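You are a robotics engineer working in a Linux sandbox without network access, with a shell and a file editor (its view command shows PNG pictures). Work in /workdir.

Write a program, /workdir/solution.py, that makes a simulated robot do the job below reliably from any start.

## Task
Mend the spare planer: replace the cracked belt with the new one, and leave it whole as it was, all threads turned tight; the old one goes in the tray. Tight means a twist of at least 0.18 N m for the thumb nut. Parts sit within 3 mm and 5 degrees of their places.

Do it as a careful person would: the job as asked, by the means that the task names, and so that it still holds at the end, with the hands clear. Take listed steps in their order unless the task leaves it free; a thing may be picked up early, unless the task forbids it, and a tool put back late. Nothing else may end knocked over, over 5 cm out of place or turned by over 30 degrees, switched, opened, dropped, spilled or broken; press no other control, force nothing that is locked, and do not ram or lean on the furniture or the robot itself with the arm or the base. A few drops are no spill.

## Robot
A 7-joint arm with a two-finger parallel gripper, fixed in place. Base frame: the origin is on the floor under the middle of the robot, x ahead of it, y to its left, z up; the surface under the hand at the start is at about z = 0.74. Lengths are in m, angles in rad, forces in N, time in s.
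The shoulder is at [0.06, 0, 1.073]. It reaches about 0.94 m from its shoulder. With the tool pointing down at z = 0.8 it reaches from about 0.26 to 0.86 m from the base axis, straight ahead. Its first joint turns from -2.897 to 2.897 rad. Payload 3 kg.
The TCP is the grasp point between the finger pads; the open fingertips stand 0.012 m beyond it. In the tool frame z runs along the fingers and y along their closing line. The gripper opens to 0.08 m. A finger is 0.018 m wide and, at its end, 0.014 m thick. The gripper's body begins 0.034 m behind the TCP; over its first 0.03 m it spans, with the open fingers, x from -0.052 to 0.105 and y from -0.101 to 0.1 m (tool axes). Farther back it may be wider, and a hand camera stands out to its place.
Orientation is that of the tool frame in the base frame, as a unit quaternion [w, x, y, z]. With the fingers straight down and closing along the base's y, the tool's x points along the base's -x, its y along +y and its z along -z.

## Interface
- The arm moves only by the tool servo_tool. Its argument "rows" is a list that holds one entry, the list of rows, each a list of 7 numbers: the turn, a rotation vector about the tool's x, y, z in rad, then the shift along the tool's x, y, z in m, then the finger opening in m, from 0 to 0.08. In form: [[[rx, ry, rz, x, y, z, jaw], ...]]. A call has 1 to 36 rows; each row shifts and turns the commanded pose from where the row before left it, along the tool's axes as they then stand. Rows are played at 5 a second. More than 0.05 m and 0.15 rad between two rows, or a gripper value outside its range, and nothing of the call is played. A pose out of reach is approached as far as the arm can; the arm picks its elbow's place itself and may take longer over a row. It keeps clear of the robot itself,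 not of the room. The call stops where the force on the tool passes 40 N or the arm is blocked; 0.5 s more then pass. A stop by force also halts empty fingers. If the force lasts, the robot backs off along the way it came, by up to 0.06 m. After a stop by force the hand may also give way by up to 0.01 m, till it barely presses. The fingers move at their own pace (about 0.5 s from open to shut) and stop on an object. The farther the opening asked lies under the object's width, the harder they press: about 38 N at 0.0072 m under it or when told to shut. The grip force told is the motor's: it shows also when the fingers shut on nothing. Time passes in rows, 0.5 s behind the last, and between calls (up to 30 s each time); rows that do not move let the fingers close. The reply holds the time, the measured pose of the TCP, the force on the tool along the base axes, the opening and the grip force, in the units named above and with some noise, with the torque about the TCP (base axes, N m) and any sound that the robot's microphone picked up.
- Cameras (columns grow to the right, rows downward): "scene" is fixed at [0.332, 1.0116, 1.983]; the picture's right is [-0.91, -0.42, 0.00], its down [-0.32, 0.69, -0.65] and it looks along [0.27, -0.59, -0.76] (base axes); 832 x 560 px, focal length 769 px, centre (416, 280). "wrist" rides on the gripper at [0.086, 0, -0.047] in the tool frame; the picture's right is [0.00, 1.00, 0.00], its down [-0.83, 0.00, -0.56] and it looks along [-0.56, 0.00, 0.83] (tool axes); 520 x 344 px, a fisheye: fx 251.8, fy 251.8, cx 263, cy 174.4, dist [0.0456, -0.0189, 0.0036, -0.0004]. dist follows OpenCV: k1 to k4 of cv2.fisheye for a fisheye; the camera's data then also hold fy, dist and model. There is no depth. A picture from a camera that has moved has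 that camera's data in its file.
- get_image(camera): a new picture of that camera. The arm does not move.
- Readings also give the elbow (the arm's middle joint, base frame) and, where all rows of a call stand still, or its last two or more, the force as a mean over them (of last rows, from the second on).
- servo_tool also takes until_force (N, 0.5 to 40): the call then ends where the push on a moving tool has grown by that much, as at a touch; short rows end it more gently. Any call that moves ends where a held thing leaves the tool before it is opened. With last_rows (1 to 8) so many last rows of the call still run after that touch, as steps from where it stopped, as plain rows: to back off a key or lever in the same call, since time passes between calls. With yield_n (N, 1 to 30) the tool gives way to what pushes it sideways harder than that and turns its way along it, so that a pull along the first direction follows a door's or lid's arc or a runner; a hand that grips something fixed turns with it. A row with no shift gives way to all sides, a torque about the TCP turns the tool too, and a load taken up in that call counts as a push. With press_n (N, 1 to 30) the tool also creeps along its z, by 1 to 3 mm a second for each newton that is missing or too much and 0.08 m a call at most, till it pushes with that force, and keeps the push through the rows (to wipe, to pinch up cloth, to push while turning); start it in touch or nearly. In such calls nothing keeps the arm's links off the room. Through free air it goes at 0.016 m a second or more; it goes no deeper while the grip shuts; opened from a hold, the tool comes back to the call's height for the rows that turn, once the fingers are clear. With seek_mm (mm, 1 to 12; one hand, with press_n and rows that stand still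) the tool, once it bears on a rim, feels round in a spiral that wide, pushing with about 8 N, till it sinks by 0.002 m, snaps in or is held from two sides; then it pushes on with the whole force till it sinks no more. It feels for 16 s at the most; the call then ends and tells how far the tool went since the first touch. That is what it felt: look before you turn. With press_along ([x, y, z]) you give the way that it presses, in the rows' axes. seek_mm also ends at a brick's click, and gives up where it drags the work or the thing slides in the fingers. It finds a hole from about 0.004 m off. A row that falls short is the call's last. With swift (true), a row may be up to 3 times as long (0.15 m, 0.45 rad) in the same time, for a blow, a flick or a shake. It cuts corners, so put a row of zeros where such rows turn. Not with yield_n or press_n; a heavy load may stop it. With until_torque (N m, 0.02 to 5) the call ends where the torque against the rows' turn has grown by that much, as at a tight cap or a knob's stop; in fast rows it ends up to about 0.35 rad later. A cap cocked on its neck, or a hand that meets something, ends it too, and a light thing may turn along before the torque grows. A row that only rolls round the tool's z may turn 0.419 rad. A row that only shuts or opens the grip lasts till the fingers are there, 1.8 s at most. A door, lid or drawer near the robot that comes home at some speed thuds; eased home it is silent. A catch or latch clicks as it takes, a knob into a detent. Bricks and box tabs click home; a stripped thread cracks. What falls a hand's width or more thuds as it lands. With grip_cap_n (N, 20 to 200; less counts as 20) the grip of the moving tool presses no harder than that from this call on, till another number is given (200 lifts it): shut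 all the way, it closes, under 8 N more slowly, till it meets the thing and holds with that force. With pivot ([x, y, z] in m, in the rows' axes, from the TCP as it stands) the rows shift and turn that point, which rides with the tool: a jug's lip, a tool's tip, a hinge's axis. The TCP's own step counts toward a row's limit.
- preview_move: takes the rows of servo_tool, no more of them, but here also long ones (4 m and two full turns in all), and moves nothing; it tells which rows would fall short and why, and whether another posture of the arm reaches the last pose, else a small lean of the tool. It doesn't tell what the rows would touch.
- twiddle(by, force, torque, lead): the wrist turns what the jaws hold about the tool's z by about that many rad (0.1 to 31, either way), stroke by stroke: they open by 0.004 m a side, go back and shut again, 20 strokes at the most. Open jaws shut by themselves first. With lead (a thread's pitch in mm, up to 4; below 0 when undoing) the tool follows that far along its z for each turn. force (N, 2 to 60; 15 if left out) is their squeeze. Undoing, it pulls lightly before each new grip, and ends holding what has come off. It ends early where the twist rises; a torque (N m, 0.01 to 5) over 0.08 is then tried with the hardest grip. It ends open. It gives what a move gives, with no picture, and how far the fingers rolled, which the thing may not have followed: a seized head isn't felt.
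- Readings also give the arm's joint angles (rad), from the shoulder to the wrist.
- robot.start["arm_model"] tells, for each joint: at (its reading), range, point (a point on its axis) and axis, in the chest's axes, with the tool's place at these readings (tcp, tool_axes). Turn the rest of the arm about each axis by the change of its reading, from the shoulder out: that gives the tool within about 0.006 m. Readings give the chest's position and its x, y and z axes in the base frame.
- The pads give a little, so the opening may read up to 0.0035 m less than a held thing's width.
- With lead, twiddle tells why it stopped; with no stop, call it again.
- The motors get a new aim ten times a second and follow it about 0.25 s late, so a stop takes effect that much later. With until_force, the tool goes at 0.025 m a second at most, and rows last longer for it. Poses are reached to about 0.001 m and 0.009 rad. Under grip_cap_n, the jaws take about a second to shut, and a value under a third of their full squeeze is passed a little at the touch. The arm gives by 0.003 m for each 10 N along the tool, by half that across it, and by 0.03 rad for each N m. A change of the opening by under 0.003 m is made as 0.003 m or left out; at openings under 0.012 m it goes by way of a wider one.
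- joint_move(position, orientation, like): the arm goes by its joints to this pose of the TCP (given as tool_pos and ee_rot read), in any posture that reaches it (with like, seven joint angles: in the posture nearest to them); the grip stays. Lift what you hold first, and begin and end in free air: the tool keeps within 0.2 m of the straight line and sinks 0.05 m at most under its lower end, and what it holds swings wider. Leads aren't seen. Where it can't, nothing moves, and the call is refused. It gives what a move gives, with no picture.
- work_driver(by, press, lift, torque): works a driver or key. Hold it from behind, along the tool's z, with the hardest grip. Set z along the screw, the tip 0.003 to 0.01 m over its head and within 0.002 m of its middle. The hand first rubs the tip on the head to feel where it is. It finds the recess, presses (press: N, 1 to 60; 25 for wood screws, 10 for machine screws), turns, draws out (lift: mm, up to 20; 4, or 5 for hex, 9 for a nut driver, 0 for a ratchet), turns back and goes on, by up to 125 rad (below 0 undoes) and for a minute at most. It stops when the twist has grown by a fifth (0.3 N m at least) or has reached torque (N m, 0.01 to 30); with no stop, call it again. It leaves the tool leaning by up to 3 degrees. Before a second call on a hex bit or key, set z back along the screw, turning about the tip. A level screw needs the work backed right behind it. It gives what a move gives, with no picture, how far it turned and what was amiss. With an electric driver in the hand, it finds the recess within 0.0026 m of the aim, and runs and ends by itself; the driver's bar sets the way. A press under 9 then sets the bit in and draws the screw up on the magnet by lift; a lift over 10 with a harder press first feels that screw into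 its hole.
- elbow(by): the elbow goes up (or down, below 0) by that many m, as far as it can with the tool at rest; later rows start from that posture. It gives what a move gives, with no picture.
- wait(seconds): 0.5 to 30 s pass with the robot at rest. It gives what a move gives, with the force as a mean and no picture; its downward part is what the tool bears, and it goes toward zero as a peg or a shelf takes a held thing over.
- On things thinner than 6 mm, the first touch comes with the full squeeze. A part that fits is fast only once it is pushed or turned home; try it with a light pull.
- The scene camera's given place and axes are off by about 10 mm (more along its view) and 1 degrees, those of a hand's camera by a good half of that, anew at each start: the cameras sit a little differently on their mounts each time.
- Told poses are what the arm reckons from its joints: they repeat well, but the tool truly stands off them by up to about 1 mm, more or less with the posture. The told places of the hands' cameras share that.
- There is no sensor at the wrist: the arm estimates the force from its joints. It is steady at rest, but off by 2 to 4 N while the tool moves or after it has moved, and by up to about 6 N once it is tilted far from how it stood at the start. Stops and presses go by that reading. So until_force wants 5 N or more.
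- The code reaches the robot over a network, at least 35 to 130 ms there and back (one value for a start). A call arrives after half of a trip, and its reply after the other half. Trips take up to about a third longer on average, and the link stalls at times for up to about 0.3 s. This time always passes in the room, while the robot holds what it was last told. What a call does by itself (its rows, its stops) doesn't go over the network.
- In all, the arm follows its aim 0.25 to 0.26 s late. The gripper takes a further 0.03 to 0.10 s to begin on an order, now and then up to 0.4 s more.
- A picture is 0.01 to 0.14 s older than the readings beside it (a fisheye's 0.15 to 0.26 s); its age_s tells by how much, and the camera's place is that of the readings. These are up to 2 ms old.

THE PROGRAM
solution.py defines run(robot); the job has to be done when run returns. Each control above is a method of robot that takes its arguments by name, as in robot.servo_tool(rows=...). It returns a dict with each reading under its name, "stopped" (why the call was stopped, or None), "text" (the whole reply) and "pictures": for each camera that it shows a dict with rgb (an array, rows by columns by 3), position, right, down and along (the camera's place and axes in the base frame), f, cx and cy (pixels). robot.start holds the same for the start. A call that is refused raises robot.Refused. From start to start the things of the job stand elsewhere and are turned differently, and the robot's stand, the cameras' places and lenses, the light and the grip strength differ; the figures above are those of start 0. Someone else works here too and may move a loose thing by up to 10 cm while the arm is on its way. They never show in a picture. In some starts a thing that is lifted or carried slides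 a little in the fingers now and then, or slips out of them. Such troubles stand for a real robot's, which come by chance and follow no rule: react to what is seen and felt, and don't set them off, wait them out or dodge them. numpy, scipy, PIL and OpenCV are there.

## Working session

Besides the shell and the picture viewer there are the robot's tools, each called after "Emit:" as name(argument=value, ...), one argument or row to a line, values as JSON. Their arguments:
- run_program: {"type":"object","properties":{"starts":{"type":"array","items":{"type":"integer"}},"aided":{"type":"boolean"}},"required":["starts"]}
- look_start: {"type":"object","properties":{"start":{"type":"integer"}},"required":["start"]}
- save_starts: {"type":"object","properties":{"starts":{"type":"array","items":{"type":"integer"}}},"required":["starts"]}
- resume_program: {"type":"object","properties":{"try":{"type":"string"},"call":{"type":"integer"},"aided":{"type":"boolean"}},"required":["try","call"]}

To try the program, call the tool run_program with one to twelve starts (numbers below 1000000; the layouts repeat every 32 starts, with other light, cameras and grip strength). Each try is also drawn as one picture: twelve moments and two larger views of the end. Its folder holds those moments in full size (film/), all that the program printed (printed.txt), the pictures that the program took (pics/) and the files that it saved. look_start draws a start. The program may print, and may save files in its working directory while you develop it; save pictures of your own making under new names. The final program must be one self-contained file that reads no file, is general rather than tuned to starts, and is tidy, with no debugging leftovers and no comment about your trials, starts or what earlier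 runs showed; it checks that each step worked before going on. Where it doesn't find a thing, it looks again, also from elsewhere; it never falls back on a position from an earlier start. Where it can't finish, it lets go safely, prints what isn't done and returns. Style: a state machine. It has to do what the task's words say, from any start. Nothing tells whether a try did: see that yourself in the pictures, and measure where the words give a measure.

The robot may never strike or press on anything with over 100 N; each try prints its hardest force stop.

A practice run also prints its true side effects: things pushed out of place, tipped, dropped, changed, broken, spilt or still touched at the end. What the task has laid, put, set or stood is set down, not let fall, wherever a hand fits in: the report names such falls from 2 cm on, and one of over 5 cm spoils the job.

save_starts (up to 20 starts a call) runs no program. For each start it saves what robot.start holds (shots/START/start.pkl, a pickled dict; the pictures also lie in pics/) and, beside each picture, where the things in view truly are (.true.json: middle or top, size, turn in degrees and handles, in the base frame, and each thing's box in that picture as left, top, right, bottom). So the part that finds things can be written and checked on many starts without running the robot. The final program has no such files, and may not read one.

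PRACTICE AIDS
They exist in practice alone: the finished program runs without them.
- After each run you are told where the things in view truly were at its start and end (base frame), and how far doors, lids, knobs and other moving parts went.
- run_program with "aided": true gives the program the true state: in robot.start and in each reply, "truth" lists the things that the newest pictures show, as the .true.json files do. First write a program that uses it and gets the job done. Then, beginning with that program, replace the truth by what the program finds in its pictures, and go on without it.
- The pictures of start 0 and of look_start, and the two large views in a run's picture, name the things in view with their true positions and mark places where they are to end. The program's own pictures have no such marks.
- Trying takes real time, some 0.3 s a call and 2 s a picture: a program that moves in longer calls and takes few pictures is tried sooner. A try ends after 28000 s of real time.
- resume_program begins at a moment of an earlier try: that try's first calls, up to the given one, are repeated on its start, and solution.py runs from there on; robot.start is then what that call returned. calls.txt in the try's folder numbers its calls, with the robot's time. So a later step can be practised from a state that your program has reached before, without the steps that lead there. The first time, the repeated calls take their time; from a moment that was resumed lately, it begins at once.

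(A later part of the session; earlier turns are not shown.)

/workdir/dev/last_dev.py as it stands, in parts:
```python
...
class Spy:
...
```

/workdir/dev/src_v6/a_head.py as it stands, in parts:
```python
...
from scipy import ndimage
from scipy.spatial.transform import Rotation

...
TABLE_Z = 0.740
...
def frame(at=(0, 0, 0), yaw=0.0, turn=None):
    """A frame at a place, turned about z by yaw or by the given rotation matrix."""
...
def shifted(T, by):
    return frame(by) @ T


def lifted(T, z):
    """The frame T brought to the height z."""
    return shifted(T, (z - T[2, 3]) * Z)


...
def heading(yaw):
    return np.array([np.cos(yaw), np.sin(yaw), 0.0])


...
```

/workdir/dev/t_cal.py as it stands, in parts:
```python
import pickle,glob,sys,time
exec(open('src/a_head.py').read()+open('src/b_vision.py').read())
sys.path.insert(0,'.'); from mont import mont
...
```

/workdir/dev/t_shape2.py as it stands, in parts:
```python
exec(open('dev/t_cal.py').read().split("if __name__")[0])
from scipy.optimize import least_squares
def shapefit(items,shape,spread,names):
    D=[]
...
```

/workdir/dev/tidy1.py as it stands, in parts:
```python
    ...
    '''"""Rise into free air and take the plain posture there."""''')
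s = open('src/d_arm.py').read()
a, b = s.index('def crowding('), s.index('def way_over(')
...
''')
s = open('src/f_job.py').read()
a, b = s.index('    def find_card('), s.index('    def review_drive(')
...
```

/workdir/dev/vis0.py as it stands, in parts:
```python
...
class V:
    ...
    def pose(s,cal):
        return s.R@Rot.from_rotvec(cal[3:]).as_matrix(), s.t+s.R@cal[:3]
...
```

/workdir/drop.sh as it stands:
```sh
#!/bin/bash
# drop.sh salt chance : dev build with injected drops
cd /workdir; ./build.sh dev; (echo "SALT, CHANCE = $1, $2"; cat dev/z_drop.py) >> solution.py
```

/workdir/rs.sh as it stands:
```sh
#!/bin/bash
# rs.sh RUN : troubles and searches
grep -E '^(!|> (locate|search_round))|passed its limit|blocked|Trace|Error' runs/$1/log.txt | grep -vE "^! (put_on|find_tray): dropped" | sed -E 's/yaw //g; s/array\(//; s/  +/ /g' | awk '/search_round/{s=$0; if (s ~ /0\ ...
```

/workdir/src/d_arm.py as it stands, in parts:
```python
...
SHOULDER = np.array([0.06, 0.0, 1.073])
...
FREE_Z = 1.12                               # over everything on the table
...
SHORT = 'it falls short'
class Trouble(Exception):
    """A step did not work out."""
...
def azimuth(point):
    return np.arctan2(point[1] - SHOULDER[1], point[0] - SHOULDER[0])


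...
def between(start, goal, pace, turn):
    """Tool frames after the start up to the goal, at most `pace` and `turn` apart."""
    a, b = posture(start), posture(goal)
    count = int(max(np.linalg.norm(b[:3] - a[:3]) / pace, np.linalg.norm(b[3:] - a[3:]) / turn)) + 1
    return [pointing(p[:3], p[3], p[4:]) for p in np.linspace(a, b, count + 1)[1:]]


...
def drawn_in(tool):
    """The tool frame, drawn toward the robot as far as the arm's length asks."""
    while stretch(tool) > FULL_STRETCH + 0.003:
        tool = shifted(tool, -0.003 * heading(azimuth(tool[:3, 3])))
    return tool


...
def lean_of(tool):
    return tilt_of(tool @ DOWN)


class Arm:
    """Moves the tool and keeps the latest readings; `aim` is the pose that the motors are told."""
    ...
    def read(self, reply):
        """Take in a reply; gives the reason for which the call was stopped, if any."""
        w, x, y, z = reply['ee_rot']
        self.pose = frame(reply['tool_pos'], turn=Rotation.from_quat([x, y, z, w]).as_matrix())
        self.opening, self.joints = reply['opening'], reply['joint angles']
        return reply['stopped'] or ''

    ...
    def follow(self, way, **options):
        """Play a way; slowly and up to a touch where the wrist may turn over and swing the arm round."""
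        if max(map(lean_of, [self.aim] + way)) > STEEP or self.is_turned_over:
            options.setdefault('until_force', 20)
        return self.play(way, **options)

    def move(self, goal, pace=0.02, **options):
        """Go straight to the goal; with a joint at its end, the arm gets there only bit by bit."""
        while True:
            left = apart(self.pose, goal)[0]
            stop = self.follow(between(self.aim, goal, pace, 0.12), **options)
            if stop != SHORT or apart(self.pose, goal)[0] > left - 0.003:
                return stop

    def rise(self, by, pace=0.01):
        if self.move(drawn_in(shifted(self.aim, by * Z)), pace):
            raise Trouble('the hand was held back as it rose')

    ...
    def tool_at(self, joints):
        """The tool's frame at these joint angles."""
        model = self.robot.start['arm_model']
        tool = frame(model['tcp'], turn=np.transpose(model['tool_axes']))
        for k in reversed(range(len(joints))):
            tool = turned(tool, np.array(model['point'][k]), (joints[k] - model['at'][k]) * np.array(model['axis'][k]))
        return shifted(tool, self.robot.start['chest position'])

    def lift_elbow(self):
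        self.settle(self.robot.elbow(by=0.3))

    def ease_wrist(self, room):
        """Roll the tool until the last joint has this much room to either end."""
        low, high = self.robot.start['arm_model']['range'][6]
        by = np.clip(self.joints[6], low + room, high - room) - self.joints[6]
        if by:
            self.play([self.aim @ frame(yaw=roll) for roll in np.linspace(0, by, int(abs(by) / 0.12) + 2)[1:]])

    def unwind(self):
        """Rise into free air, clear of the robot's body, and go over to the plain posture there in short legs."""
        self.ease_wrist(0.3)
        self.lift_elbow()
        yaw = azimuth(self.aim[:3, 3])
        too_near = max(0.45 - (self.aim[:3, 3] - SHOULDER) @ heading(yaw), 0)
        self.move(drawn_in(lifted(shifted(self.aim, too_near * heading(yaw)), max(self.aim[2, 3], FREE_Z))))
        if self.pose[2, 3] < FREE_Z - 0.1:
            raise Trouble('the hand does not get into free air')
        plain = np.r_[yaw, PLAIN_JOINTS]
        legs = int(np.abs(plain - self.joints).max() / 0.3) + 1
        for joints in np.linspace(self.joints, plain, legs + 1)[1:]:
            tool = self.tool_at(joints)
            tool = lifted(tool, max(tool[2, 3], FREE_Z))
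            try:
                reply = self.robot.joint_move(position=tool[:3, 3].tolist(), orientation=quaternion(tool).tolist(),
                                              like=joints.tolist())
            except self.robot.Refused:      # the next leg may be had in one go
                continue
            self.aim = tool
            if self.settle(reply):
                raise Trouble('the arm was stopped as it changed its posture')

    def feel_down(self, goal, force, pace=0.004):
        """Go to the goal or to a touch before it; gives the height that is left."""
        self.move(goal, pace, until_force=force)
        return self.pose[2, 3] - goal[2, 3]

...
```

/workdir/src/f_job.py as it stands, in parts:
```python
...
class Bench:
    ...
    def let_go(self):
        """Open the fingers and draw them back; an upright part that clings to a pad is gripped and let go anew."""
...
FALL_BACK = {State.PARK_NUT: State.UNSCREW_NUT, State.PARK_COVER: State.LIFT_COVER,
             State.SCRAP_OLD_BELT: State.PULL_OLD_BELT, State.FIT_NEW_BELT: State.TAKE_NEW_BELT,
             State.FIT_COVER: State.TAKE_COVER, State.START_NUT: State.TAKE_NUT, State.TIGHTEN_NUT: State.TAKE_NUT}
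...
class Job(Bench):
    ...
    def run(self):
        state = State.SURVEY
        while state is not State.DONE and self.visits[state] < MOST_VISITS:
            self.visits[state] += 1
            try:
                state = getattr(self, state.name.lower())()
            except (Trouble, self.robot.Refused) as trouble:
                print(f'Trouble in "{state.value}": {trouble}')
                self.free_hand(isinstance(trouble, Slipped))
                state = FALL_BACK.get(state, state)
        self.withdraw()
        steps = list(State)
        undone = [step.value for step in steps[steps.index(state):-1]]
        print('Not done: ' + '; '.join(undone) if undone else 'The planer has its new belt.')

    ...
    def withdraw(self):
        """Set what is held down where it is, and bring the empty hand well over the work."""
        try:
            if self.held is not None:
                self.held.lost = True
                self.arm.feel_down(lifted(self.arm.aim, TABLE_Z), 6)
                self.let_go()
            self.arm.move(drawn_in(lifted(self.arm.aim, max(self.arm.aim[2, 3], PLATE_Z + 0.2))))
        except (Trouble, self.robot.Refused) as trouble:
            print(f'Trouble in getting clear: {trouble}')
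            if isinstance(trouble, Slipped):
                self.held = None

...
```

```bash
cd /workdir && python3 - <<'E'
p='src/d_arm.py'; s=open(p).read()
old=s[s.index("    def unwind(self):"):s.index("        if self.pose[2, 3] < FREE_Z - 0.1:")]
new='''    def move_stiff_wristed(self, point):
        """Bring the TCP straight to a point with the shoulder and the elbow, while the wrist eases off its ends."""
        low, high = np.transpose(self.robot.start['arm_model']['range'])
        count = int(np.linalg.norm(point - self.aim[:3, 3]) / 0.01) + 8
        wrists = np.linspace(self.joints, np.clip(self.joints, low + 0.5, high - 0.5), count)[:, 4:]
        upper, way = self.joints[:4], []
        for at, wrist in zip(np.linspace(self.aim[:3, 3], point, count), wrists):
            upper = least_squares(lambda q: np.r_[self.tool_at([*q, *wrist])[:3, 3] - at, 0.01 * (q - upper)], upper).x
            way.append(frame(at, turn=self.tool_at([*upper, *wrist])[:3, :3]))
        self.follow(way)

    def unwind(self):
        """Rise into free air, clear of the robot's body, and go over to the plain posture there in short legs."""
        self.ease_wrist(0.3)
        self.lift_elbow()
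        yaw = azimuth(self.aim[:3, 3])
        too_near = max(0.45 - (self.aim[:3, 3] - SHOULDER) @ heading(yaw), 0)
        free = drawn_in(lifted(shifted(self.aim, too_near * heading(yaw)), max(self.aim[2, 3], FREE_Z)))
        if self.move(free) == SHORT:
            self.move_stiff_wristed(free[:3, 3])
'''
s=s.replace(old,new)
old=s[s.index("    def move(self, goal"):s.index("    def rise(")]
s=s.replace(old,'''    def move(self, goal, pace=0.02, **options):
        return self.follow(between(self.aim, goal, pace, 0.12), **options)

''')
open(p,'w').write(s)
p='src/a_head.py'; s=open(p).read()
s=s.replace("from scipy.spatial.transform","from scipy.optimize import least_squares\nfrom scipy.spatial.transform")
open(p,'w').write(s)
E
./build.sh dev && cat >> solution.py <<'E'

def run(robot):
    np.set_printoptions(suppress=True, precision=3)
    arm = Arm(Spy(robot))
    print(arm.joints, arm.pose[:3, 3], np.degrees(lean_of(arm.pose)), robot.start['time_s'])
    try: arm.unwind()
    except Trouble as e: print(e)
    print(arm.joints, arm.pose[:3, 3], np.degrees(lean_of(arm.pose)))
E
```

```text
2154 solution.py
```

Emit:
resume_program(
  try="047_start22",
  call=334,
)

```text
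start 22: the program ran to its end; ended at 734 s after 11 calls; force stops 0; side effects: none; picture: runs/053_start22/film.png
truly, at the start (base frame, m): belt middle [0.798, 0.32, 0.746], turned 120.0 degrees; belt cover middle [0.794, 0.03, 0.908], turned -76.0 degrees; thumb nut middle [0.793, 0.033, 0.928], turned -90.0 degrees; service scrap top [0.818, -0.26, 0.744], turned -88.0 degrees
truly, at the end (base frame, m): belt middle [0.793, 0.03, 0.907], turned -75.0 degrees; belt cover middle [0.448, 0.115, 0.752], turned 180.0 degrees; thumb nut middle [0.602, 0.023, 0.747], turned -25.0 degrees; cracked belt middle [0.81, -0.267, 0.75], turned 34.0 degrees; service scrap top [0.818, -0.26, 0.744], turned -88.0 degrees
[-0.148, -0.764, 0.421, 2.965, -2.22, -0.087, -0.599] [0.366 0.116 0.994] 49.030240934635984 714.7
[0.351, -0.3, 0.01, 2.201, 0.002, 1.3, -0.003] [0.482 0.16  1.141] 3.259988678407308
```

Emit:
resume_program(
  try="045_start25",
  call=340,
)

```text
start 25: the program ran to its end; ended at 737 s after 12 calls; force stops 0; side effects: none; picture: runs/054_start25/film.png
truly, at the start (base frame, m): belt middle [0.7, 0.171, 0.746], turned -93.0 degrees; belt cover middle [0.694, -0.07, 0.908], turned -76.0 degrees; thumb nut middle [0.693, -0.067, 0.928], turned -90.0 degrees; service scrap top [0.718, -0.36, 0.744], turned -88.0 degrees
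truly, at the end (base frame, m): belt cover middle [0.693, -0.071, 0.908], turned -75.0 degrees; thumb nut middle [0.522, -0.079, 0.752], turned 151.0 degrees; cracked belt middle [0.71, -0.379, 0.75], turned 3.0 degrees; service scrap top [0.718, -0.36, 0.744], turned -88.0 degrees; spare planer middle [0.741, -0.085, 0.846], turned -90.0 degrees
[-1.059, 0.77, 0.588, 1.95, -2.852, -0.576, 1.237] [ 0.505 -0.113  0.82 ] 31.69937322101842 712.8
[-0.248, -0.298, 0.0, 2.197, 0.0, 1.302, 0.002] [ 0.498 -0.111  1.141] 3.3545988107570937
```

```bash
cd /workdir && cut -c1-330 runs/053_start22/log.txt runs/054_start25/log.txt
```

```text
  #1 elbow  {'by': 0.3} t=715.6 p=[0.3655, 0.1157, 0.9938] F=[0.4, 0.7, -0.7] w=0.0681 q3=0.42 q7=-0.60 out of reach, approached as far as the arm can: row 1
  #2 servo 9 {'until_force': 20} t=716.4 p=[0.3655, 0.1157, 0.9938] F=[0.3, 0.8, -0.7] w=0.0681 q3=0.42 q7=-0.60 out of reach, approached as far as the arm can: row 1 (row 1: the arm would meet the robot's body; short by 0.02 m and 0.0 rad)
  #3 servo 25 {'until_force': 20} t=724.5 p=[0.481, 0.1594, 1.1195] F=[-0.1, 0.5, 0.8] w=0.0681 q3=0.41 q7=-0.69
  #4 joint  {'position': [0.519740133872006, 0.16409150115948704, 1.1666592293628748], 'orientation': [-0.11141355965347569, 0.8136372181200398, -0.17787757986761799, 0.5421633172722619], 'like': [-0.13763060690965567, -0.54325, 0.3605, 2.543, -1.8751249999999997, 0.10300000000000001, -0.604625]} t=725.7 p=[0.5199, 0.164, 1.1664
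  #5 joint  {'position': [0.548814739363475, 0.1515711274268987, 1.2028864106318657], 'orientation': [-0.16572165771397393, 0.7419669934832755, -0.3545359310703972, 0.5443579578971617], 'like': [-0.06626121381931135, -0.5085, 0.309, 2.494, -1.6072499999999998, 0.274, -0.51825]} t=726.8 p=[0.5487, 0.1519, 1.2027] F=[1.3, 0.7, -0.
  #6 joint  {'position': [0.5668220656001514, 0.12968370431001944, 1.2213655454761538], 'orientation': [-0.19858162029507267, 0.6543056603601783, -0.5222464441279723, 0.5096156340785701], 'like': [0.005108179271032964, -0.47375, 0.25749999999999995, 2.4450000000000003, -1.339375, 0.445, -0.43187499999999995]} t=728.0 p=[0.5668, 
  #7 joint  {'position': [0.5728293473664021, 0.10810257023709725, 1.22057261719929], 'orientation': [0.205735458905549, -0.5560547121584349, 0.6724596128174619, -0.44302838189523747], 'like': [0.07647757236137728, -0.43899999999999995, 0.206, 2.396, -1.0715, 0.6160000000000001, -0.3455]} t=729.2 p=[0.5731, 0.1086, 1.2202] F=[1.
  #8 joint  {'position': [0.5663945605044864, 0.0959116747277184, 1.2039547835657656], 'orientation': [0.18514204853716204, -0.45325566345860424, 0.7979964575578726, -0.3514020192475425], 'like': [0.14784696545172157, -0.40425, 0.15449999999999997, 2.347, -0.8036249999999998, 0.7870000000000001, -0.259125]} t=730.3 p=[0.5663, 0.
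  #9 joint  {'position': [0.5479007713494999, 0.09954465313773138, 1.1788970430133383], 'orientation': [0.1371276794120013, -0.3522332787081515, 0.8934747049737373, -0.24255034215947446], 'like': [0.21921635854206592, -0.3695, 0.10299999999999998, 2.298, -0.53575, 0.958, -0.17274999999999996]} t=731.5 p=[0.5483, 0.0997, 1.1792] 
  #10 joint  {'position': [0.5188450271915855, 0.12146362784788609, 1.1548663414686933], 'orientation': [0.06430326678937819, -0.2592118937331508, 0.9555914190999708, -0.12457657793498599], 'like': [0.2905857516324103, -0.33475, 0.05149999999999999, 2.249, -0.2678750000000001, 1.129, -0.08637499999999998]} t=732.7 p=[0.5186, 0.1
  #11 joint  {'position': [0.48191869200982845, 0.159808240330355, 1.1412043273364496], 'orientation': [-0.02872455149636044, -0.17992997168531694, 0.9832461209972463, -0.00521257849079581], 'like': [0.36195514472275453, -0.3, 0.0, 2.2, 0.0, 1.3, 0.0]} t=733.8 p=[0.4818, 0.1599, 1.1413] F=[-1.0, 0.8, -0.1] w=0.0681 q3=0.01 q7=-0
  #1 elbow  {'by': 0.3} t=713.7 p=[0.505, -0.1132, 0.8194] F=[-1.1, -0.3, 0.7] w=0.0446 q3=0.59 q7=1.24 out of reach, approached as far as the arm can: row 1
  #2 servo 16 {'until_force': 20} t=714.6 p=[0.5041, -0.1116, 0.8294] F=[-1.5, -0.3, 0.4] w=0.0446 q3=0.60 q7=1.23 out of reach, approached as far as the arm can: row 1 (row 1: joint 5, 6 at its end (1 is at the shoulder); short by 0.009 m and 0.0 rad)
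  #3 servo 36 {'until_force': 20} t=726.8 p=[0.5056, -0.1132, 1.1116] F=[-1.7, 0.2, -2.9] w=0.0446 q3=0.69 q7=1.22
  #4 servo 1 {'until_force': 20} t=727.7 p=[0.5056, -0.1138, 1.1199] F=[-1.1, -1.1, -2.8] w=0.0446 q3=0.69 q7=1.22
  #5 joint  {'position': [0.545516108982136, -0.11553701895055343, 1.176584893821206], 'orientation': [0.3214721675050029, -0.2889893792633839, 0.7547980738278248, -0.49337678496095144], 'like': [-0.9490076338352231, -0.59225, 0.6002500000000001, 2.477375, -2.0614999999999997, 0.08900000000000001, 1.070125]} t=729.0 p=[0.5459, -
  #6 joint  {'position': [0.5637548410353934, -0.13463455107088737, 1.2251331260226899], 'orientation': [0.3502284479692756, -0.17860141982820454, 0.7642790246450752, -0.5111938375567083], 'like': [-0.8490152676704463, -0.5505, 0.5145000000000001, 2.43775, -1.767, 0.262, 0.9172500000000001]} t=730.1 p=[0.5636, -0.1348, 1.2248] F
  #7 joint  {'position': [0.5646498654355221, -0.16363385977012332, 1.253097814659163], 'orientation': [0.33846652263008037, -0.06770170436520301, 0.7920970880216429, -0.5034273487131796], 'like': [-0.7490229015056696, -0.50875, 0.42875, 2.398125, -1.4725, 0.435, 0.764375]} t=731.3 p=[0.5646, -0.1636, 1.253] F=[-0.6, -1.7, -2.9]
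  #8 joint  {'position': [0.5542737744559588, -0.19125428607725403, 1.2552405210612563], 'orientation': [0.29211571420565674, 0.03003338847909446, 0.8353233544622931, -0.46475939859291193], 'like': [-0.6490305353408928, -0.46699999999999997, 0.343, 2.3585000000000003, -1.178, 0.6080000000000001, 0.6115]} t=732.5 p=[0.5543, -0.19
  #9 joint  {'position': [0.5385731765452608, -0.2056439429498942, 1.2343089592576386], 'orientation': [0.22039174983082982, 0.10332327507640811, 0.8869173759315665, -0.39259310450472007], 'like': [-0.549038169176116, -0.42525, 0.25725000000000003, 2.3188750000000002, -0.8835, 0.7810000000000001, 0.45862500000000006]} t=733.7 p=
  #10 joint  {'position': [0.5221567650389434, -0.19807510961178307, 1.1997043589985423], 'orientation': [0.1347434122514977, 0.14469836388863505, 0.9371613885035639, -0.2874632641588267], 'like': [-0.44904580301133934, -0.3835, 0.17149999999999999, 2.27925, -0.589, 0.9540000000000001, 0.30574999999999997]} t=734.9 p=[0.5218, -0
  #11 joint  {'position': [0.5079494045044664, -0.16553154717489518, 1.164421654742558], 'orientation': [0.04760125004902221, 0.15117763440479867, 0.9754110859135549, -0.1531426045438666], 'like': [-0.34905343684656254, -0.34175, 0.08574999999999999, 2.239625, -0.2945000000000002, 1.127, 0.1528750000000001]} t=736.1 p=[0.508, -0
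  #12 joint  {'position': [0.4974205458457299, -0.1114589130124719, 1.1413029451925611], 'orientation': [-0.028940764605783577, 0.12418695983520071, 0.9918302643294579, 0.0035718218153762103], 'like': [-0.2490610706817858, -0.3, 0.0, 2.2, 0.0, 1.3, 0.0]} t=737.4 p=[0.4978, -0.1109, 1.1411] F=[-4.0, 0.1, -0.1] w=0.0446 q3=0.00 q7
```

```bash
cd /workdir && python3 - <<'E'
p='src/f_job.py'; s=open(p).read()
s=s.replace('''                self.arm.feel_down(lifted(self.arm.aim, TABLE_Z), 6)
                self.let_go()
''','''                if self.arm.move(lifted(self.arm.aim, TABLE_Z), 0.004, until_force=6) == SHORT:
                    raise Trouble(f'the {self.held.name} cannot be set down')
                self.let_go()
''')
s=s.replace('''                state = FALL_BACK.get(state, state)
        self.withdraw()
''','''                state = FALL_BACK.get(state, state)
                if self.held is not None:
                    break
        self.withdraw()
''')
open(p,'w').write(s)
E
diff -r dev/src_v6 src; ./drop.sh 6 0.5; awk 'length>120' src/*.py
```

```text
diff -r dev/src_v6/a_head.py src/a_head.py
18a19
> from scipy.optimize import least_squares
diff -r dev/src_v6/d_arm.py src/d_arm.py
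5a6,7
> UPPER_ARM, FOREARM = 0.327, 0.393
> FOREARM_CRANK = np.radians(12)              # of its axis against the line from the elbow to the wrist
12a15
> SHORT = 'it falls short'
58a62,69
> def wrist_bend(tool):
>     """About how far the tool points under the forearm's axis, with the elbow up."""
>     span = stretch(tool)
>     at_wrist = np.arccos(min((span ** 2 + FOREARM ** 2 - UPPER_ARM ** 2) / (2 * span * FOREARM), 1))
>     forearm = np.arcsin((wrist_of(tool) - SHOULDER)[2] / span) - at_wrist - FOREARM_CRANK
>     return wrap(forearm - np.arctan2(tool[2, 2], tool[:3, 2] @ heading(azimuth(tool[:3, 3]))))
> 
> 
120c131
<             stop = stop or 'it falls short'
---
>             stop = stop or SHORT
138c149
<                 return 'it falls short'
---
>                 return SHORT
148c159
<         if max(map(lean_of, [self.aim] + way)) > STEEP or abs(self.joints[4]) > np.pi / 2:
---
>         if max(map(lean_of, [self.aim] + way)) > STEEP or self.is_turned_over:
167a179,191
>     @property
>     def is_turned_over(self):
>         """Whether the wrist is rolled over, as it comes to be when the tool leans far outward."""
>         return abs(self.joints[4]) > np.pi / 2
> 
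>     def tool_at(self, joints):
>         """The tool's frame at these joint angles."""
>         model = self.robot.start['arm_model']
>         tool = frame(model['tcp'], turn=np.transpose(model['tool_axes']))
>         for k in reversed(range(len(joints))):
>             tool = turned(tool, np.array(model['point'][k]), (joints[k] - model['at'][k]) * np.array(model['axis'][k]))
>         return shifted(tool, self.robot.start['chest position'])
> 
177a202,212
>     def move_stiff_wristed(self, point):
>         """Bring the TCP straight to a point with the shoulder and the elbow, while the wrist eases off its ends."""
>         low, high = np.transpose(self.robot.start['arm_model']['range'])
>         count = int(np.linalg.norm(point - self.aim[:3, 3]) / 0.01) + 8
>         wrists = np.linspace(self.joints, np.clip(self.joints, low + 0.5, high - 0.5), count)[:, 4:]
>         upper, way = self.joints[:4], []
>         for at, wrist in zip(np.linspace(self.aim[:3, 3], point, count), wrists):
>             upper = least_squares(lambda q: np.r_[self.tool_at([*q, *wrist])[:3, 3] - at, 0.01 * (q - upper)], upper).x
>             way.append(frame(at, turn=self.tool_at([*upper, *wrist])[:3, :3]))
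>         self.follow(way)
> 
179c214
<         """Rise into free air and take the plain posture there."""
---
>         """Rise into free air, clear of the robot's body, and go over to the plain posture there in short legs."""
182c217,221
<         self.move(drawn_in(lifted(self.aim, max(self.aim[2, 3], FREE_Z))))
---
>         yaw = azimuth(self.aim[:3, 3])
>         too_near = max(0.45 - (self.aim[:3, 3] - SHOULDER) @ heading(yaw), 0)
>         free = drawn_in(lifted(shifted(self.aim, too_near * heading(yaw)), max(self.aim[2, 3], FREE_Z)))
>         if self.move(free) == SHORT:
>             self.move_stiff_wristed(free[:3, 3])
185,188c224,236
<         yaw = azimuth(self.pose[:3, 3])
<         self.aim = pointing(np.r_[SHOULDER[:2], FREE_Z] + 0.45 * heading(yaw), yaw)
<         self.settle(self.robot.joint_move(position=self.aim[:3, 3].tolist(), orientation=quaternion(self.aim).tolist(),
<                                           like=[float(yaw), *PLAIN_JOINTS]))
---
>         plain = np.r_[yaw, PLAIN_JOINTS]
>         legs = int(np.abs(plain - self.joints).max() / 0.3) + 1
>         for joints in np.linspace(self.joints, plain, legs + 1)[1:]:
>             tool = self.tool_at(joints)
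>             tool = lifted(tool, max(tool[2, 3], FREE_Z))
>             try:
>                 reply = self.robot.joint_move(position=tool[:3, 3].tolist(), orientation=quaternion(tool).tolist(),
>                                               like=joints.tolist())
>             except self.robot.Refused:      # the next leg may be had in one go
>                 continue
>             self.aim = tool
>             if self.settle(reply):
>                 raise Trouble('the arm was stopped as it changed its posture')
diff -r dev/src_v6/f_job.py src/f_job.py
91,92c91,92
<             if self.arm.winding > 1.2:
<                 self.arm.unwind()
---
>         if self.arm.winding > 1.2 or (self.arm.is_turned_over and self.held is None and lean_of(goal) < STEEP):
>             self.arm.unwind()
117c117,118
<                              + 0.5 * ramp(stretch(tool), FULL_STRETCH - 0.015, FULL_STRETCH))
---
>                              + 0.5 * ramp(stretch(tool), FULL_STRETCH - 0.015, FULL_STRETCH)
>                              + 1.5 * ramp(-wrist_bend(tool), 0.3, 0.7))
565a567,568
>                 if self.held is not None:
>                     break
594c597,598
<                 self.arm.feel_down(lifted(self.arm.aim, TABLE_Z), 6)
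---
>                 if self.arm.move(lifted(self.arm.aim, TABLE_Z), 0.004, until_force=6) == SHORT:
>                     raise Trouble(f'the {self.held.name} cannot be set down')
2157 solution.py
```

Emit:
run_program(
  starts=[22,25,1,3,7,8,21,27],
  aided=true,
)

```text
start 22: the program ran to its end; ended at 997 s after 416 calls; force stops 0; side effects: none; picture: runs/055_start22/film.png
truly, at the start (base frame, m): belt middle [0.798, 0.32, 0.746], turned 120.0 degrees; belt cover middle [0.794, 0.03, 0.908], turned -76.0 degrees; thumb nut middle [0.793, 0.033, 0.928], turned -90.0 degrees; service scrap top [0.818, -0.26, 0.744], turned -88.0 degrees
truly, at the end (base frame, m): belt cover middle [0.793, 0.029, 0.908], turned -75.0 degrees; thumb nut middle [0.792, 0.032, 0.928], turned -135.0 degrees; cracked belt middle [0.82, -0.261, 0.75], turned -28.0 degrees; service scrap top [0.818, -0.26, 0.744], turned -88.0 degrees; spare planer middle [0.841, 0.015, 0.846], turned -90.0 degrees
injected drop: belt cover
Trouble in "lay the belt cover aside": dropped
injected drop: cracked belt
Trouble in "lay the cracked belt in the tray": dropped
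injected drop: new belt
Trouble in "put the new belt on the pulleys": dropped
Trouble in "put the belt cover back": the belt cover has moved in the fingers
The planer has its new belt.

start 25: the program ran to its end; ended at 1777 s after 950 calls; force stops 0; side effects: service worn belt was dropped, not set down; picture: runs/055_start25/film.png
truly, at the start (base frame, m): belt middle [0.7, 0.171, 0.746], turned -93.0 degrees; belt cover middle [0.694, -0.07, 0.908], turned -76.0 degrees; thumb nut middle [0.693, -0.067, 0.928], turned -90.0 degrees; service scrap top [0.718, -0.36, 0.744], turned -88.0 degrees
truly, at the end (base frame, m): belt middle [0.7, 0.171, 0.746], turned -93.0 degrees; belt cover middle [0.522, -0.2, 0.752], turned 178.0 degrees; thumb nut middle [0.502, -0.077, 0.747], turned 142.0 degrees; cracked belt middle [0.559, -0.167, 0.758], turned -23.0 degrees; service scrap top [0.718, -0.36, 0.744], turned -88.0 degrees
injected drop: cracked belt
Trouble in "lay the cracked belt in the tray": dropped
Trouble in "take off the cracked belt": the cracked belt is not to be seen
Trouble in "take off the cracked belt": the cracked belt is not to be seen
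Trouble in "take off the cracked belt": the cracked belt is not to be seen
Trouble in "take off the cracked belt": the cracked belt is not to be seen
Trouble in "take off the cracked belt": the cracked belt is not to be seen
Trouble in "take off the cracked belt": the cracked belt is not to be seen
Trouble in "take off the cracked belt": the cracked belt is not to be seen
Not done: take off the cracked belt; lay the cracked belt in the tray; take the new belt; put the new belt on the pulleys; take the belt cover; put the belt cover back; take the thumb nut; put the thumb nut on its stud; turn the thumb nut tight

start 1: the program ran to its end; ended at 1551 s after 477 calls; force stops 0; side effects: none; picture: runs/055_start1/film.png
truly, at the start (base frame, m): belt middle [0.797, 0.268, 0.746], turned -174.0 degrees; belt cover middle [0.744, 0.03, 0.908], turned -76.0 degrees; thumb nut middle [0.743, 0.033, 0.928], turned -90.0 degrees; service scrap top [0.768, -0.26, 0.744], turned -88.0 degrees; spare planer middle [0.792, 0.015, 0.846], turned -90.0 degrees
truly, at the end (base frame, m): belt cover middle [0.745, 0.031, 0.908], turned -76.0 degrees; thumb nut middle [0.744, 0.034, 0.928], turned -179.0 degrees; cracked belt middle [0.77, -0.279, 0.75], turned 2.0 degrees; service scrap top [0.768, -0.26, 0.744], turned -88.0 degrees; spare planer middle [0.793, 0.016, 0.846], turned -90.0 degrees
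injected drop: thumb nut
Trouble in "take off the thumb nut": dropped
injected drop: belt cover
Trouble in "put the belt cover back": dropped
injected drop: thumb nut
Trouble in "put the thumb nut on its stud": dropped
Trouble in "put the thumb nut on its stud": the thumb nut has moved in the fingers
Trouble in "turn the thumb nut tight": the thumb nut is not tight
The planer has its new belt.

start 3: the program ran to its end; ended at 812 s after 325 calls; force stops 0; side effects: none; picture: runs/055_start3/film.png
truly, at the start (base frame, m): belt middle [0.827, 0.174, 0.746], turned -18.0 degrees; belt cover middle [0.744, -0.07, 0.908], turned -76.0 degrees; thumb nut middle [0.743, -0.067, 0.928], turned -90.0 degrees; service scrap top [0.768, -0.36, 0.744], turned -88.0 degrees
truly, at the end (base frame, m): belt cover middle [0.746, -0.069, 0.908], turned -76.0 degrees; thumb nut middle [0.745, -0.066, 0.928], turned 151.0 degrees; cracked belt middle [0.759, -0.368, 0.75], turned 18.0 degrees; service scrap top [0.768, -0.36, 0.744], turned -88.0 degrees; spare planer middle [0.794, -0.083, 0.846], turned -90.0 degrees
injected drop: new belt
Trouble in "put the new belt on the pulleys": dropped
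injected drop: thumb nut
Trouble in "put the thumb nut on its stud": dropped
Trouble in "take the thumb nut": the part has slipped out of the fingers
The planer has its new belt.

start 7: the program ran to its end; ended at 1256 s after 461 calls; force stops 0; side effects: none; picture: runs/055_start7/film.png
truly, at the start (base frame, m): belt middle [0.717, 0.323, 0.746], turned -10.0 degrees; belt cover middle [0.744, -0.02, 0.908], turned -76.0 degrees; thumb nut middle [0.743, -0.017, 0.928], turned -90.0 degrees; service scrap top [0.768, -0.31, 0.744], turned -88.0 degrees; spare planer middle [0.792, -0.035, 0.846], turned -90.0 degrees
truly, at the end (base frame, m): belt cover middle [0.743, -0.019, 0.908], turned -75.0 degrees; thumb nut middle [0.742, -0.017, 0.928], turned -138.0 degrees; cracked belt middle [0.786, -0.314, 0.75], turned -27.0 degrees; service scrap top [0.768, -0.31, 0.744], turned -88.0 degrees; spare planer middle [0.791, -0.034, 0.846], turned -90.0 degrees
injected drop: thumb nut
Trouble in "lay the thumb nut aside": dropped
injected drop: belt cover
Trouble in "lay the belt cover aside": dropped
injected drop: cracked belt
Trouble in "lay the cracked belt in the tray": dropped
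injected drop: new belt
Trouble in "put the new belt on the pulleys": dropped
injected drop: thumb nut
Trouble in "put the thumb nut on its stud": dropped
The planer has its new belt.

start 8: the program ran to its end; ended at 1954 s after 1116 calls; force stops 0; side effects: service worn belt was dropped, not set down; picture: runs/055_start8/film.png
truly, at the start (base frame, m): belt middle [0.77, 0.27, 0.746], turned 111.0 degrees; belt cover middle [0.694, -0.02, 0.908], turned -76.0 degrees; thumb nut middle [0.693, -0.017, 0.928], turned -90.0 degrees; service scrap top [0.718, -0.31, 0.744], turned -88.0 degrees
truly, at the end (base frame, m): belt middle [0.77, 0.27, 0.746], turned 111.0 degrees; belt cover middle [0.526, -0.15, 0.752], turned -148.0 degrees; thumb nut middle [0.446, -0.109, 0.747], turned -14.0 degrees; cracked belt middle [0.602, -0.018, 0.758], turned -97.0 degrees; service scrap top [0.718, -0.31, 0.744], turned -88.0 degrees
injected drop: thumb nut
Trouble in "lay the thumb nut aside": dropped
injected drop: cracked belt
Trouble in "lay the cracked belt in the tray": dropped
Trouble in "take off the cracked belt": the cracked belt is not to be seen
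Trouble in "take off the cracked belt": the cracked belt is not to be seen
Trouble in "take off the cracked belt": the cracked belt is not to be seen
Trouble in "take off the cracked belt": the cracked belt is not to be seen
Trouble in "take off the cracked belt": the cracked belt is not to be seen
Trouble in "take off the cracked belt": the cracked belt is not to be seen
Trouble in "take off the cracked belt": the cracked belt is not to be seen
Not done: take off the cracked belt; lay the cracked belt in the tray; take the new belt; put the new belt on the pulleys; take the belt cover; put the belt cover back; take the thumb nut; put the thumb nut on its stud; turn the thumb nut tight

start 21: the program ran to its end; ended at 868 s after 325 calls; force stops 0; side effects: none; picture: runs/055_start21/film.png
truly, at the start (base frame, m): belt middle [0.689, 0.285, 0.746], turned -123.0 degrees; belt cover middle [0.744, -0.02, 0.908], turned -76.0 degrees; thumb nut middle [0.743, -0.017, 0.928], turned -90.0 degrees; service scrap top [0.768, -0.31, 0.744], turned -88.0 degrees
truly, at the end (base frame, m): 
injected drop: cracked belt
Trouble in "lay the cracked belt in the tray": dropped
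injected drop: belt cover
Trouble in "put the belt cover back": dropped
The planer has its new belt.

start 27: the program ran to its end; ended at 966 s after 404 calls; force stops 0; side effects: none; picture: runs/055_start27/film.png
truly, at the start (base frame, m): belt middle [0.335, 0.69, 0.746], turned -9.0 degrees; belt cover middle [0.505, 0.547, 0.908], turned -31.0 degrees; thumb nut middle [0.503, 0.548, 0.928], turned -45.0 degrees; service scrap top [0.727, 0.359, 0.744], turned -43.0 degrees
truly, at the end (base frame, m): belt cover middle [0.506, 0.546, 0.908], turned -30.0 degrees; thumb nut middle [0.503, 0.548, 0.928], turned -18.0 degrees; cracked belt middle [0.743, 0.347, 0.75], turned 46.0 degrees; service scrap top [0.727, 0.359, 0.744], turned -43.0 degrees; spare planer middle [0.55, 0.571, 0.846], turned -44.0 degrees
injected drop: thumb nut
Trouble in "lay the thumb nut aside": dropped
Trouble in "put the new belt on the pulleys": the new belt has moved in the fingers
injected drop: belt cover
Trouble in "put the belt cover back": dropped
injected drop: thumb nut
Trouble in "put the thumb nut on its stud": dropped
The planer has its new belt.
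```

```bash
cd /workdir; ./rs.sh 055_start25 190 | head -24; ./rs.sh 055_start8 190 | head -28; grep " pic" runs/055_start25/log.txt | tail -2 | cut -c1-300;  grep " pic" runs/055_start8/log.txt | tail -2 | cut -c1-300; cat src/c_find.py
```

```text
> locate ('new belt', '[tilt 0.0]', False, 'TRUTH off [-1 1 0] tilt 0 in cradle [ 8 238 6]')
! DROP cracked belt at [-78. -37. 186.]
> search_round ('cracked belt', 148, [-92., -45.]), None, 0.0)
> search_round ('cracked belt', 157, [-180., -0.]), None, 0.0)
> search_round ('cracked belt', 166, [40., 0.]), None, 0.0)
> search_round ('cracked belt', 175, [-200., -260.]), None, 0.0)
> search_round ('cracked belt', 184, [ -0., -300.]), None, 0.0)
> search_round ('cracked belt', 193, [ 180., -200.]), None, 0.0)
> search_round ('cracked belt', 202, [-200., 260.]), None, 0.0)
> search_round ('cracked belt', 211, [180., 140.]), None, 0.0)
> search_round ('cracked belt', 220, [ 20., 280.]), None, 0.0)
> search_round ('cracked belt', 230, [ -60., -520.]), None, 0.0)
> search_round ('cracked belt', 240, [-60., 500.]), None, 0.0)
! locate: the cracked belt is not to be seen
> search_round ('cracked belt', 260, [-92., -45.]), None, 0.0)
> search_round ('cracked belt', 269, [-180., -0.]), None, 0.0)
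> search_round ('cracked belt', 278, [40., 0.]), None, 0.0)
> search_round ('cracked belt', 287, [-200., -260.]), None, 0.0)
> search_round ('cracked belt', 296, [ -0., -300.]), None, 0.0)
> search_round ('cracked belt', 314, [ 180., -200.]), '[tilt 50.1]', 0.41)
> search_round ('cracked belt', 324, [-200., 260.]), None, 0.0)
> search_round ('cracked belt', 340, [180., 140.]), None, 0.0)
> search_round ('cracked belt', 349, [ 20., 280.]), None, 0.0)
> search_round ('cracked belt', 359, [ -60., -520.]), None, 0.0)
> locate ('new belt', '[tilt 0.0]', False, 'TRUTH off [0 1 0] tilt 0 in cradle [ 78 287 6]')
! DROP thumb nut at [-41. -3. 213.]
> search_round ('thumb nut', 83, [-54., -5.]), None, 0.0)
> search_round ('thumb nut', 92, [40., 0.]), None, 0.0)
> locate ('thumb nut', '[tilt 180.0]', False, 'TRUTH off [0 1 1] tilt 180 in cradle [-247 -91 7]')
! DROP cracked belt at [-39. -19. 213.]
> search_round ('cracked belt', 166, [-52., -28.]), None, 0.0)
> search_round ('cracked belt', 175, [40., -0.]), None, 0.0)
> search_round ('cracked belt', 193, [-180., -0.]), '[tilt 10.3]', 0.36)
> search_round ('cracked belt', 203, [-200., -260.]), None, 0.0)
> search_round ('cracked belt', 214, [ -0., -300.]), None, 0.0)
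> search_round ('cracked belt', 223, [180., 140.]), None, 0.0)
> search_round ('cracked belt', 232, [ 180., -200.]), None, 0.0)
> search_round ('cracked belt', 250, [ 20., 280.]), '[tilt 50.2]', 0.26)
> search_round ('cracked belt', 259, [-200., 260.]), None, 0.0)
> search_round ('cracked belt', 270, [ -60., -520.]), None, 0.0)
> search_round ('cracked belt', 280, [-60., 500.]), None, 0.0)
! locate: the cracked belt is not to be seen
> search_round ('cracked belt', 300, [-52., -28.]), None, 0.0)
> search_round ('cracked belt', 309, [40., -0.]), None, 0.0)
> search_round ('cracked belt', 330, [-180., -0.]), '[tilt 4.7]', 0.34)
> search_round ('cracked belt', 342, [-200., -260.]), None, 0.0)
> search_round ('cracked belt', 362, [ -0., -300.]), '[tilt 56.7]', 0.07)
> search_round ('cracked belt', 371, [180., 140.]), None, 0.0)
> search_round ('cracked belt', 380, [ 180., -200.]), None, 0.0)
> search_round ('cracked belt', 398, [ 20., 280.]), None, 0.0)
> search_round ('cracked belt', 416, [-200., 260.]), None, 0.0)
> search_round ('cracked belt', 426, [ -60., -520.]), None, 0.0)
  #938 pic [('belt', [0.7, 0.171, 0.746], -93.0, 0), ('belt cover', [0.522, -0.2, 0.752], 178.0, 0), ('thumb nut', [0.502, -0.077, 0.747], 142.0, 0)]
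  #941 pic [('belt', [0.7, 0.171, 0.746], -93.0, 0), ('belt cover', [0.522, -0.2, 0.752], 178.0, 0), ('thumb nut', [0.502, -0.077, 0.747], 142.0, 0)]
  #1104 pic [('belt', [0.77, 0.27, 0.746], 111.0, 0), ('belt cover', [0.526, -0.15, 0.752], -148.0, 0), ('thumb nut', [0.446, -0.109, 0.747], -14.0, 180)]
  #1107 pic [('belt', [0.77, 0.27, 0.746], 111.0, 0), ('belt cover', [0.526, -0.15, 0.752], -148.0, 0), ('thumb nut', [0.446, -0.109, 0.747], -14.0, 180)]


# ------------------------------------------------------------------------------ searching

def plan_view(view, name, centre, z, half, cell):
    """A material's map on a square of the level z, seen from above, and the cells' places."""
    steps = np.arange(-half, half + cell / 2, cell)
    x, y = np.meshgrid(centre[0] + steps, centre[1] + steps)
    points = np.dstack([x, y, np.full_like(x, z)])
    return view.read(view.map(name) * view.map('clear'), view.project(points)), points


def peaks(score, count, spacing):
    """Rows and columns of the highest few places of a score, at least `spacing` cells apart."""
    score = score.copy()
    for _ in range(count):
        row, column = np.unravel_index(score.argmax(), score.shape)
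        yield row, column
        cv2.circle(score, (int(column), int(row)), spacing, -9.0, -1)


def rectangle(x0, x1, y0, y1):
    return np.array([[x0, y0, 0], [x1, y0, 0], [x1, y1, 0], [x0, y1, 0]], float)


class Pattern:
    """How a thing looks from above: a figure of its material in a surround of something else.

    Figure and surround are lists of (outline, 1 to add it or 0 to cut it out), at the height `level`.
    """

    def __init__(self, shape, material, level, figure, surround, cell, yaws, least):
        self.shape, self.material, self.level, self.cell = shape, material, level, cell
        self.figure, self.surround, self.yaws, self.least = figure, surround, np.radians(yaws), least
        self.size = max(np.linalg.norm(outline, axis=1).max() for outline, _ in figure + surround)

    def kernel(self, yaw):
        half = int(self.size / self.cell) + 2
        layers = []
        for outlines in (self.figure, self.surround):
            layer = np.zeros((2 * half + 1,) * 2, np.uint8)
            for outline, value in outlines:
                corners = place(frame(yaw=yaw), outline)[:, :2] / self.cell + half
                cv2.fillPoly(layer, [(corners * 16).round().astype(np.int32)], 255 * value, cv2.LINE_8, 4)
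            layers.append(layer.astype(np.float32) / layer.sum())
        return layers[0] - layers[1]

    def search(self, view, centre, z, radius, yaw=0.0, count=3):
        """Sightings (merit, pose, support) of the thing standing on the level z, best first."""
        image, points = plan_view(view, self.material, centre, z + self.level, radius + self.size, self.cell)
        scores = np.array([cv2.filter2D(image, -1, self.kernel(yaw + turn), borderType=cv2.BORDER_CONSTANT)
                           for turn in self.yaws])
        best = scores.max(0) * (np.linalg.norm(points[..., :2] - centre[:2], axis=2) < radius)
        sightings = []
        for row, column in peaks(best, count, round(0.02 / self.cell)):
            if best[row, column] < self.least:
                break
            guess = frame([*points[row, column, :2], z], yaw + self.yaws[scores[:, row, column].argmax()])
            pose, backed = fit([view], self.shape, guess, FLAT, (7, 5, 3, 3, 2, 2))
            sightings.append((backed * np.sqrt(best[row, column]), pose, backed))
        return sorted(sightings, key=lambda sighting: -sighting[0])


NUT_PATTERN = Pattern(NUT, 'brass', 0.010, [(circle(0.012)[0], 1)], [(circle(0.028)[0], 1), (circle(0.019)[0], 0)],
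                      0.0015, [0], 0.4)
TRAY_PATTERN = Pattern(TRAY, 'grey', 0.015, [(rectangle(-0.085, 0.085, -0.06, 0.06), 1)],
                       [(rectangle(-0.12, 0.12, -0.095, 0.095), 1), (rectangle(-0.097, 0.097, -0.072, 0.072), 0)],
                       0.004, range(-90, 90, 5), 0.4)
CARD_PATTERN = Pattern(CARD, 'white', 0.0, [(rectangle(0.002, 0.025, -0.2, 0.2), 1)],
                       [(rectangle(-0.03, 0.012, -0.26, 0.26), 1), (rectangle(-0.004, 0.02, -0.22, 0.22), 0)],
                       0.005, range(-45, 46, 3), 0.25)


def housing_places(view, count=2):
    """Where a picture shows large patches of the planer's colour within the arm's reach."""
    cell = 0.01
    image, points = plan_view(view, 'housing', (0, 0), PLATE_Z - 0.02, 1.05, cell)
    score = cv2.GaussianBlur(image, (0, 0), 0.05 / cell)
    score *= np.abs(np.hypot(points[..., 0], points[..., 1]) - 0.68) < 0.35
    return [(score[at], points[at]) for at in peaks(score, count, round(0.25 / cell)) if score[at] > 0.04]


def find_drive(view, centre, radius=0.2):
    """The pose of the belt cover with the nut on it, and the support for it."""
    best = None, 0.0
    for _, nut, _ in NUT_PATTERN.search(view, centre, PLATE_Z + NUT_SEAT, radius, count=4):
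        turns = [(0, 0, 0, 0, 0, yaw) for yaw in np.radians(np.arange(0, 360, 10))]
        pose, _ = fit_around([view], CLOSED_DRIVE, lifted(nut, PLATE_Z), turns, LEVEL, (7, 5, 5, 3))
        found = fit_around([view], CLOSED_DRIVE, pose, turns[::18], LEVEL, (10, 7, 5, 3, 3, 2))
        best = max(best, found, key=lambda pair: pair[1])
    return best


def calibrate_on_drive(views, drive):
    """The drive's pose and the camera's mount, from views of the closed drive; the first three are far ones.

    The far views give a first shift of the camera, with which all edges are then fitted.
    """
    sightings = [(view, *find_drive(view, drive[:3, 3], 0.06)) for view in views[:3]]
    sightings = [(view, pose) for view, pose, backed in sightings if backed > 0.5]
    mount = views[0].mount
    if len(sightings) > 1:
        slopes = np.vstack([np.c_[X, Y, -view.camera[:3, :3]] for view, _ in sightings])
        x, y, *shift = np.linalg.lstsq(slopes, np.concatenate([pose[:3, 3] - PLATE_Z * Z for _, pose in sightings]))[0]
        drive, mount = frame([x, y, PLATE_Z], yaw_of(drive)), mount @ frame(shift)
    for view in views:
        view.mount = mount
    return calibrate(views, CLOSED_DRIVE, drive, mount, (24, 20, 16, 12, 8, 5, 3, 2, 2))


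class Volume:
    """How much each cell of the space over the table looks like a material in three views at once.

    What lies inside the blocks belongs to them, as the planer's brass-coloured trigger does.
    """

    CELL = 0.003

    def __init__(self, views, material, centre, radius, blocks):
        half = max(radius, 0.11)
        self.low, high = np.r_[centre[:2] - half, TABLE_Z], np.r_[centre[:2] + half, PLATE_Z + 0.08]
        self.points = np.stack(np.meshgrid(*map(np.arange, self.low, high, [self.CELL] * 3), indexing='ij'), -1)
        rows = self.points.reshape(len(self.points), -1, 3)
        likes = np.sort([view.read(view.map(material) * view.map('clear'), view.project(rows)) for view in views], 0)
        columns = self.points[:, :, 0].reshape(-1, 3)
        floor = bedrock(blocks, columns, 0.002)
        ceiling = (ground(blocks, columns, 0.05) + 0.06) * (np.linalg.norm((columns - centre)[:, :2], axis=1) < radius)
        heights = self.points[..., 2]
        floor, ceiling = (level.reshape(*heights.shape[:2], 1) for level in (floor, ceiling))
        self.values = (0.7 * likes[0] + 0.3 * likes[1]).reshape(heights.shape) * (heights >= floor)
        self.likely = heights < ceiling

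    def score(self, part, turns, places):
        """How well poses of a part's middle put its figure on the material and its surround off it."""
        means = []
        for points in (part.figure, part.surround):
            cells = ((points - part.middle) @ turns.swapaxes(-1, -2) + places[..., None, :] - self.low) / self.CELL
            inside = np.clip((cells + 0.5).astype(np.int32), 0, np.array(self.values.shape) - 1)
            means.append((self.values[tuple(np.moveaxis(inside, -1, 0))].mean(-1), cells[..., 2].min(-1)))
        (figure, lowest), (surround, _) = means
        return figure - surround - ramp(-lowest, 0.7, 3)

    def guesses(self, part, count=16, tries=40000):
        """Poses of a part that fit well: random ones, bettered by ever smaller changes."""
        random = np.random.default_rng(0)
        stands_out = np.maximum(self.values - ndimage.uniform_filter(self.values, (15, 15, 1)), 1e-4) * self.likely
        odds = stands_out.ravel().astype(float) ** 2
        seeds = random.choice(self.points.reshape(-1, 3), tries, p=odds / odds.sum())
        ways_to_lie = random.choice([(9, 0.02, 0.02), (9, 0.15, 0.4), (9, 0.15, 2), (9, 0.6, 0.6)], tries)
        turns = Rotation.from_euler('ZYX', random.normal(size=(tries, 3)) * ways_to_lie).as_matrix()
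        places = seeds - np.einsum('nij,nj->ni', turns, random.choice(part.figure, tries) - part.middle)
        scores = self.score(part, turns, places)
        for keep, step in zip((500, 400, 300, 200, 150, 100, 80, 60), (6, 5, 4, 3, 3, 2, 2, 1)):
            best = unlike(scores, turns, places)[:keep]
            noise = random.normal(size=(len(best), 40, 6)) * step * [0.001, 0.001, 0.001, 0.05, 0.02, 0.02]
            noise[:, 0] = 0
            spins = Rotation.from_rotvec(noise[..., 3:].reshape(-1, 3)).as_matrix().reshape(-1, 40, 3, 3)
            turns, places = turns[best, None] @ spins, places[best, None] + noise[..., :3]
            scores = self.score(part, turns, places)
            pick = np.arange(len(best)), scores.argmax(1)
            turns, places, scores = turns[pick], places[pick], scores[pick]
        chosen = []
        for k in unlike(scores, turns, places):
            if scores[k] > 0.06 and (np.linalg.norm(places[chosen] - places[k], axis=1) < 0.03).sum() < 4:
                chosen.append(k)
        return [frame(places[k], turn=turns[k]) @ frame(-part.middle) for k in chosen[:count]]


def unlike(scores, turns, places):
    """Indices of the best pose in each cell of place and tilt, best first."""
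    order = np.argsort(-scores)
    cells = np.c_[places / 0.02, 3 * turns[:, :, 2] * np.sign(turns[:, 2:, 2])].round()[order]
    return order[np.sort(np.unique(cells, axis=0, return_index=True)[1])]


NUDGES = np.random.default_rng(0).normal(size=(12, 6)) * [0.004, 0.004, 0.004, 0.35, 0.12, 0.1]


def find_part(views, part, around, radius, blocks):
    """The pose in which the views show a part, however it lies, and the support for it.

    The last three views are searched; all of them judge.
    """
    def judged(guess, step):
        """Merit, support and pose of a fit that begins at the guess, changed by the step."""
        middle = guess @ frame(part.middle)
        pose = align(views, part.shape, middle @ twist(step) @ frame(-part.middle), (0.01,) * 3 + (0.2,) * 3,
                     (7, 5, 3, 2), about=middle)
        figure, centre = place(pose, part.figure), place(pose, part.middle)
        if (figure[:, 2] < bedrock(blocks, figure) - 0.003).mean() > 0.25:
            return -np.inf, 0.0, pose
        hits, counts = np.array([tally(view, part.shape, pose) for view in views]).T
        hits *= 0.35 + 0.65 * ramp(volume.score(part, pose[:3, :3], centre), 0.05, 0.22)
        gap = abs(place(pose, part.points)[:, 2].min() - ground(blocks, centre[None])[0])
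        afloat = ramp(gap, 0.0015, 0.004) * (gap < 0.008)
        shares = np.sort(hits / np.maximum(counts, 20))[len(views) // 3:]
        return hits.sum() - 0.4 * counts.sum() - 8 * len(views) * afloat, shares.mean(), pose

    def bettered(found):
        for steps in (part.look_alikes, NUDGES, part.look_alikes):
            found = max([found] + [judged(found[2], step) for step in steps], key=merit)
        return found

    def merit(sighting):
        return sighting[0]

    volume, leaders = Volume(views[-3:], part.material, around, radius, blocks), []
    for found in sorted((judged(guess, np.zeros(6)) for guess in volume.guesses(part)), key=merit, reverse=True):
        if found[1] > 0.25 and all(apart(found[2], other[2])[0] > 0.03 for other in leaders):
            leaders.append(found)
    _, backed, pose = max(map(bettered, leaders[:2]), key=merit, default=(0, 0.0, None))
    return pose, backed
```

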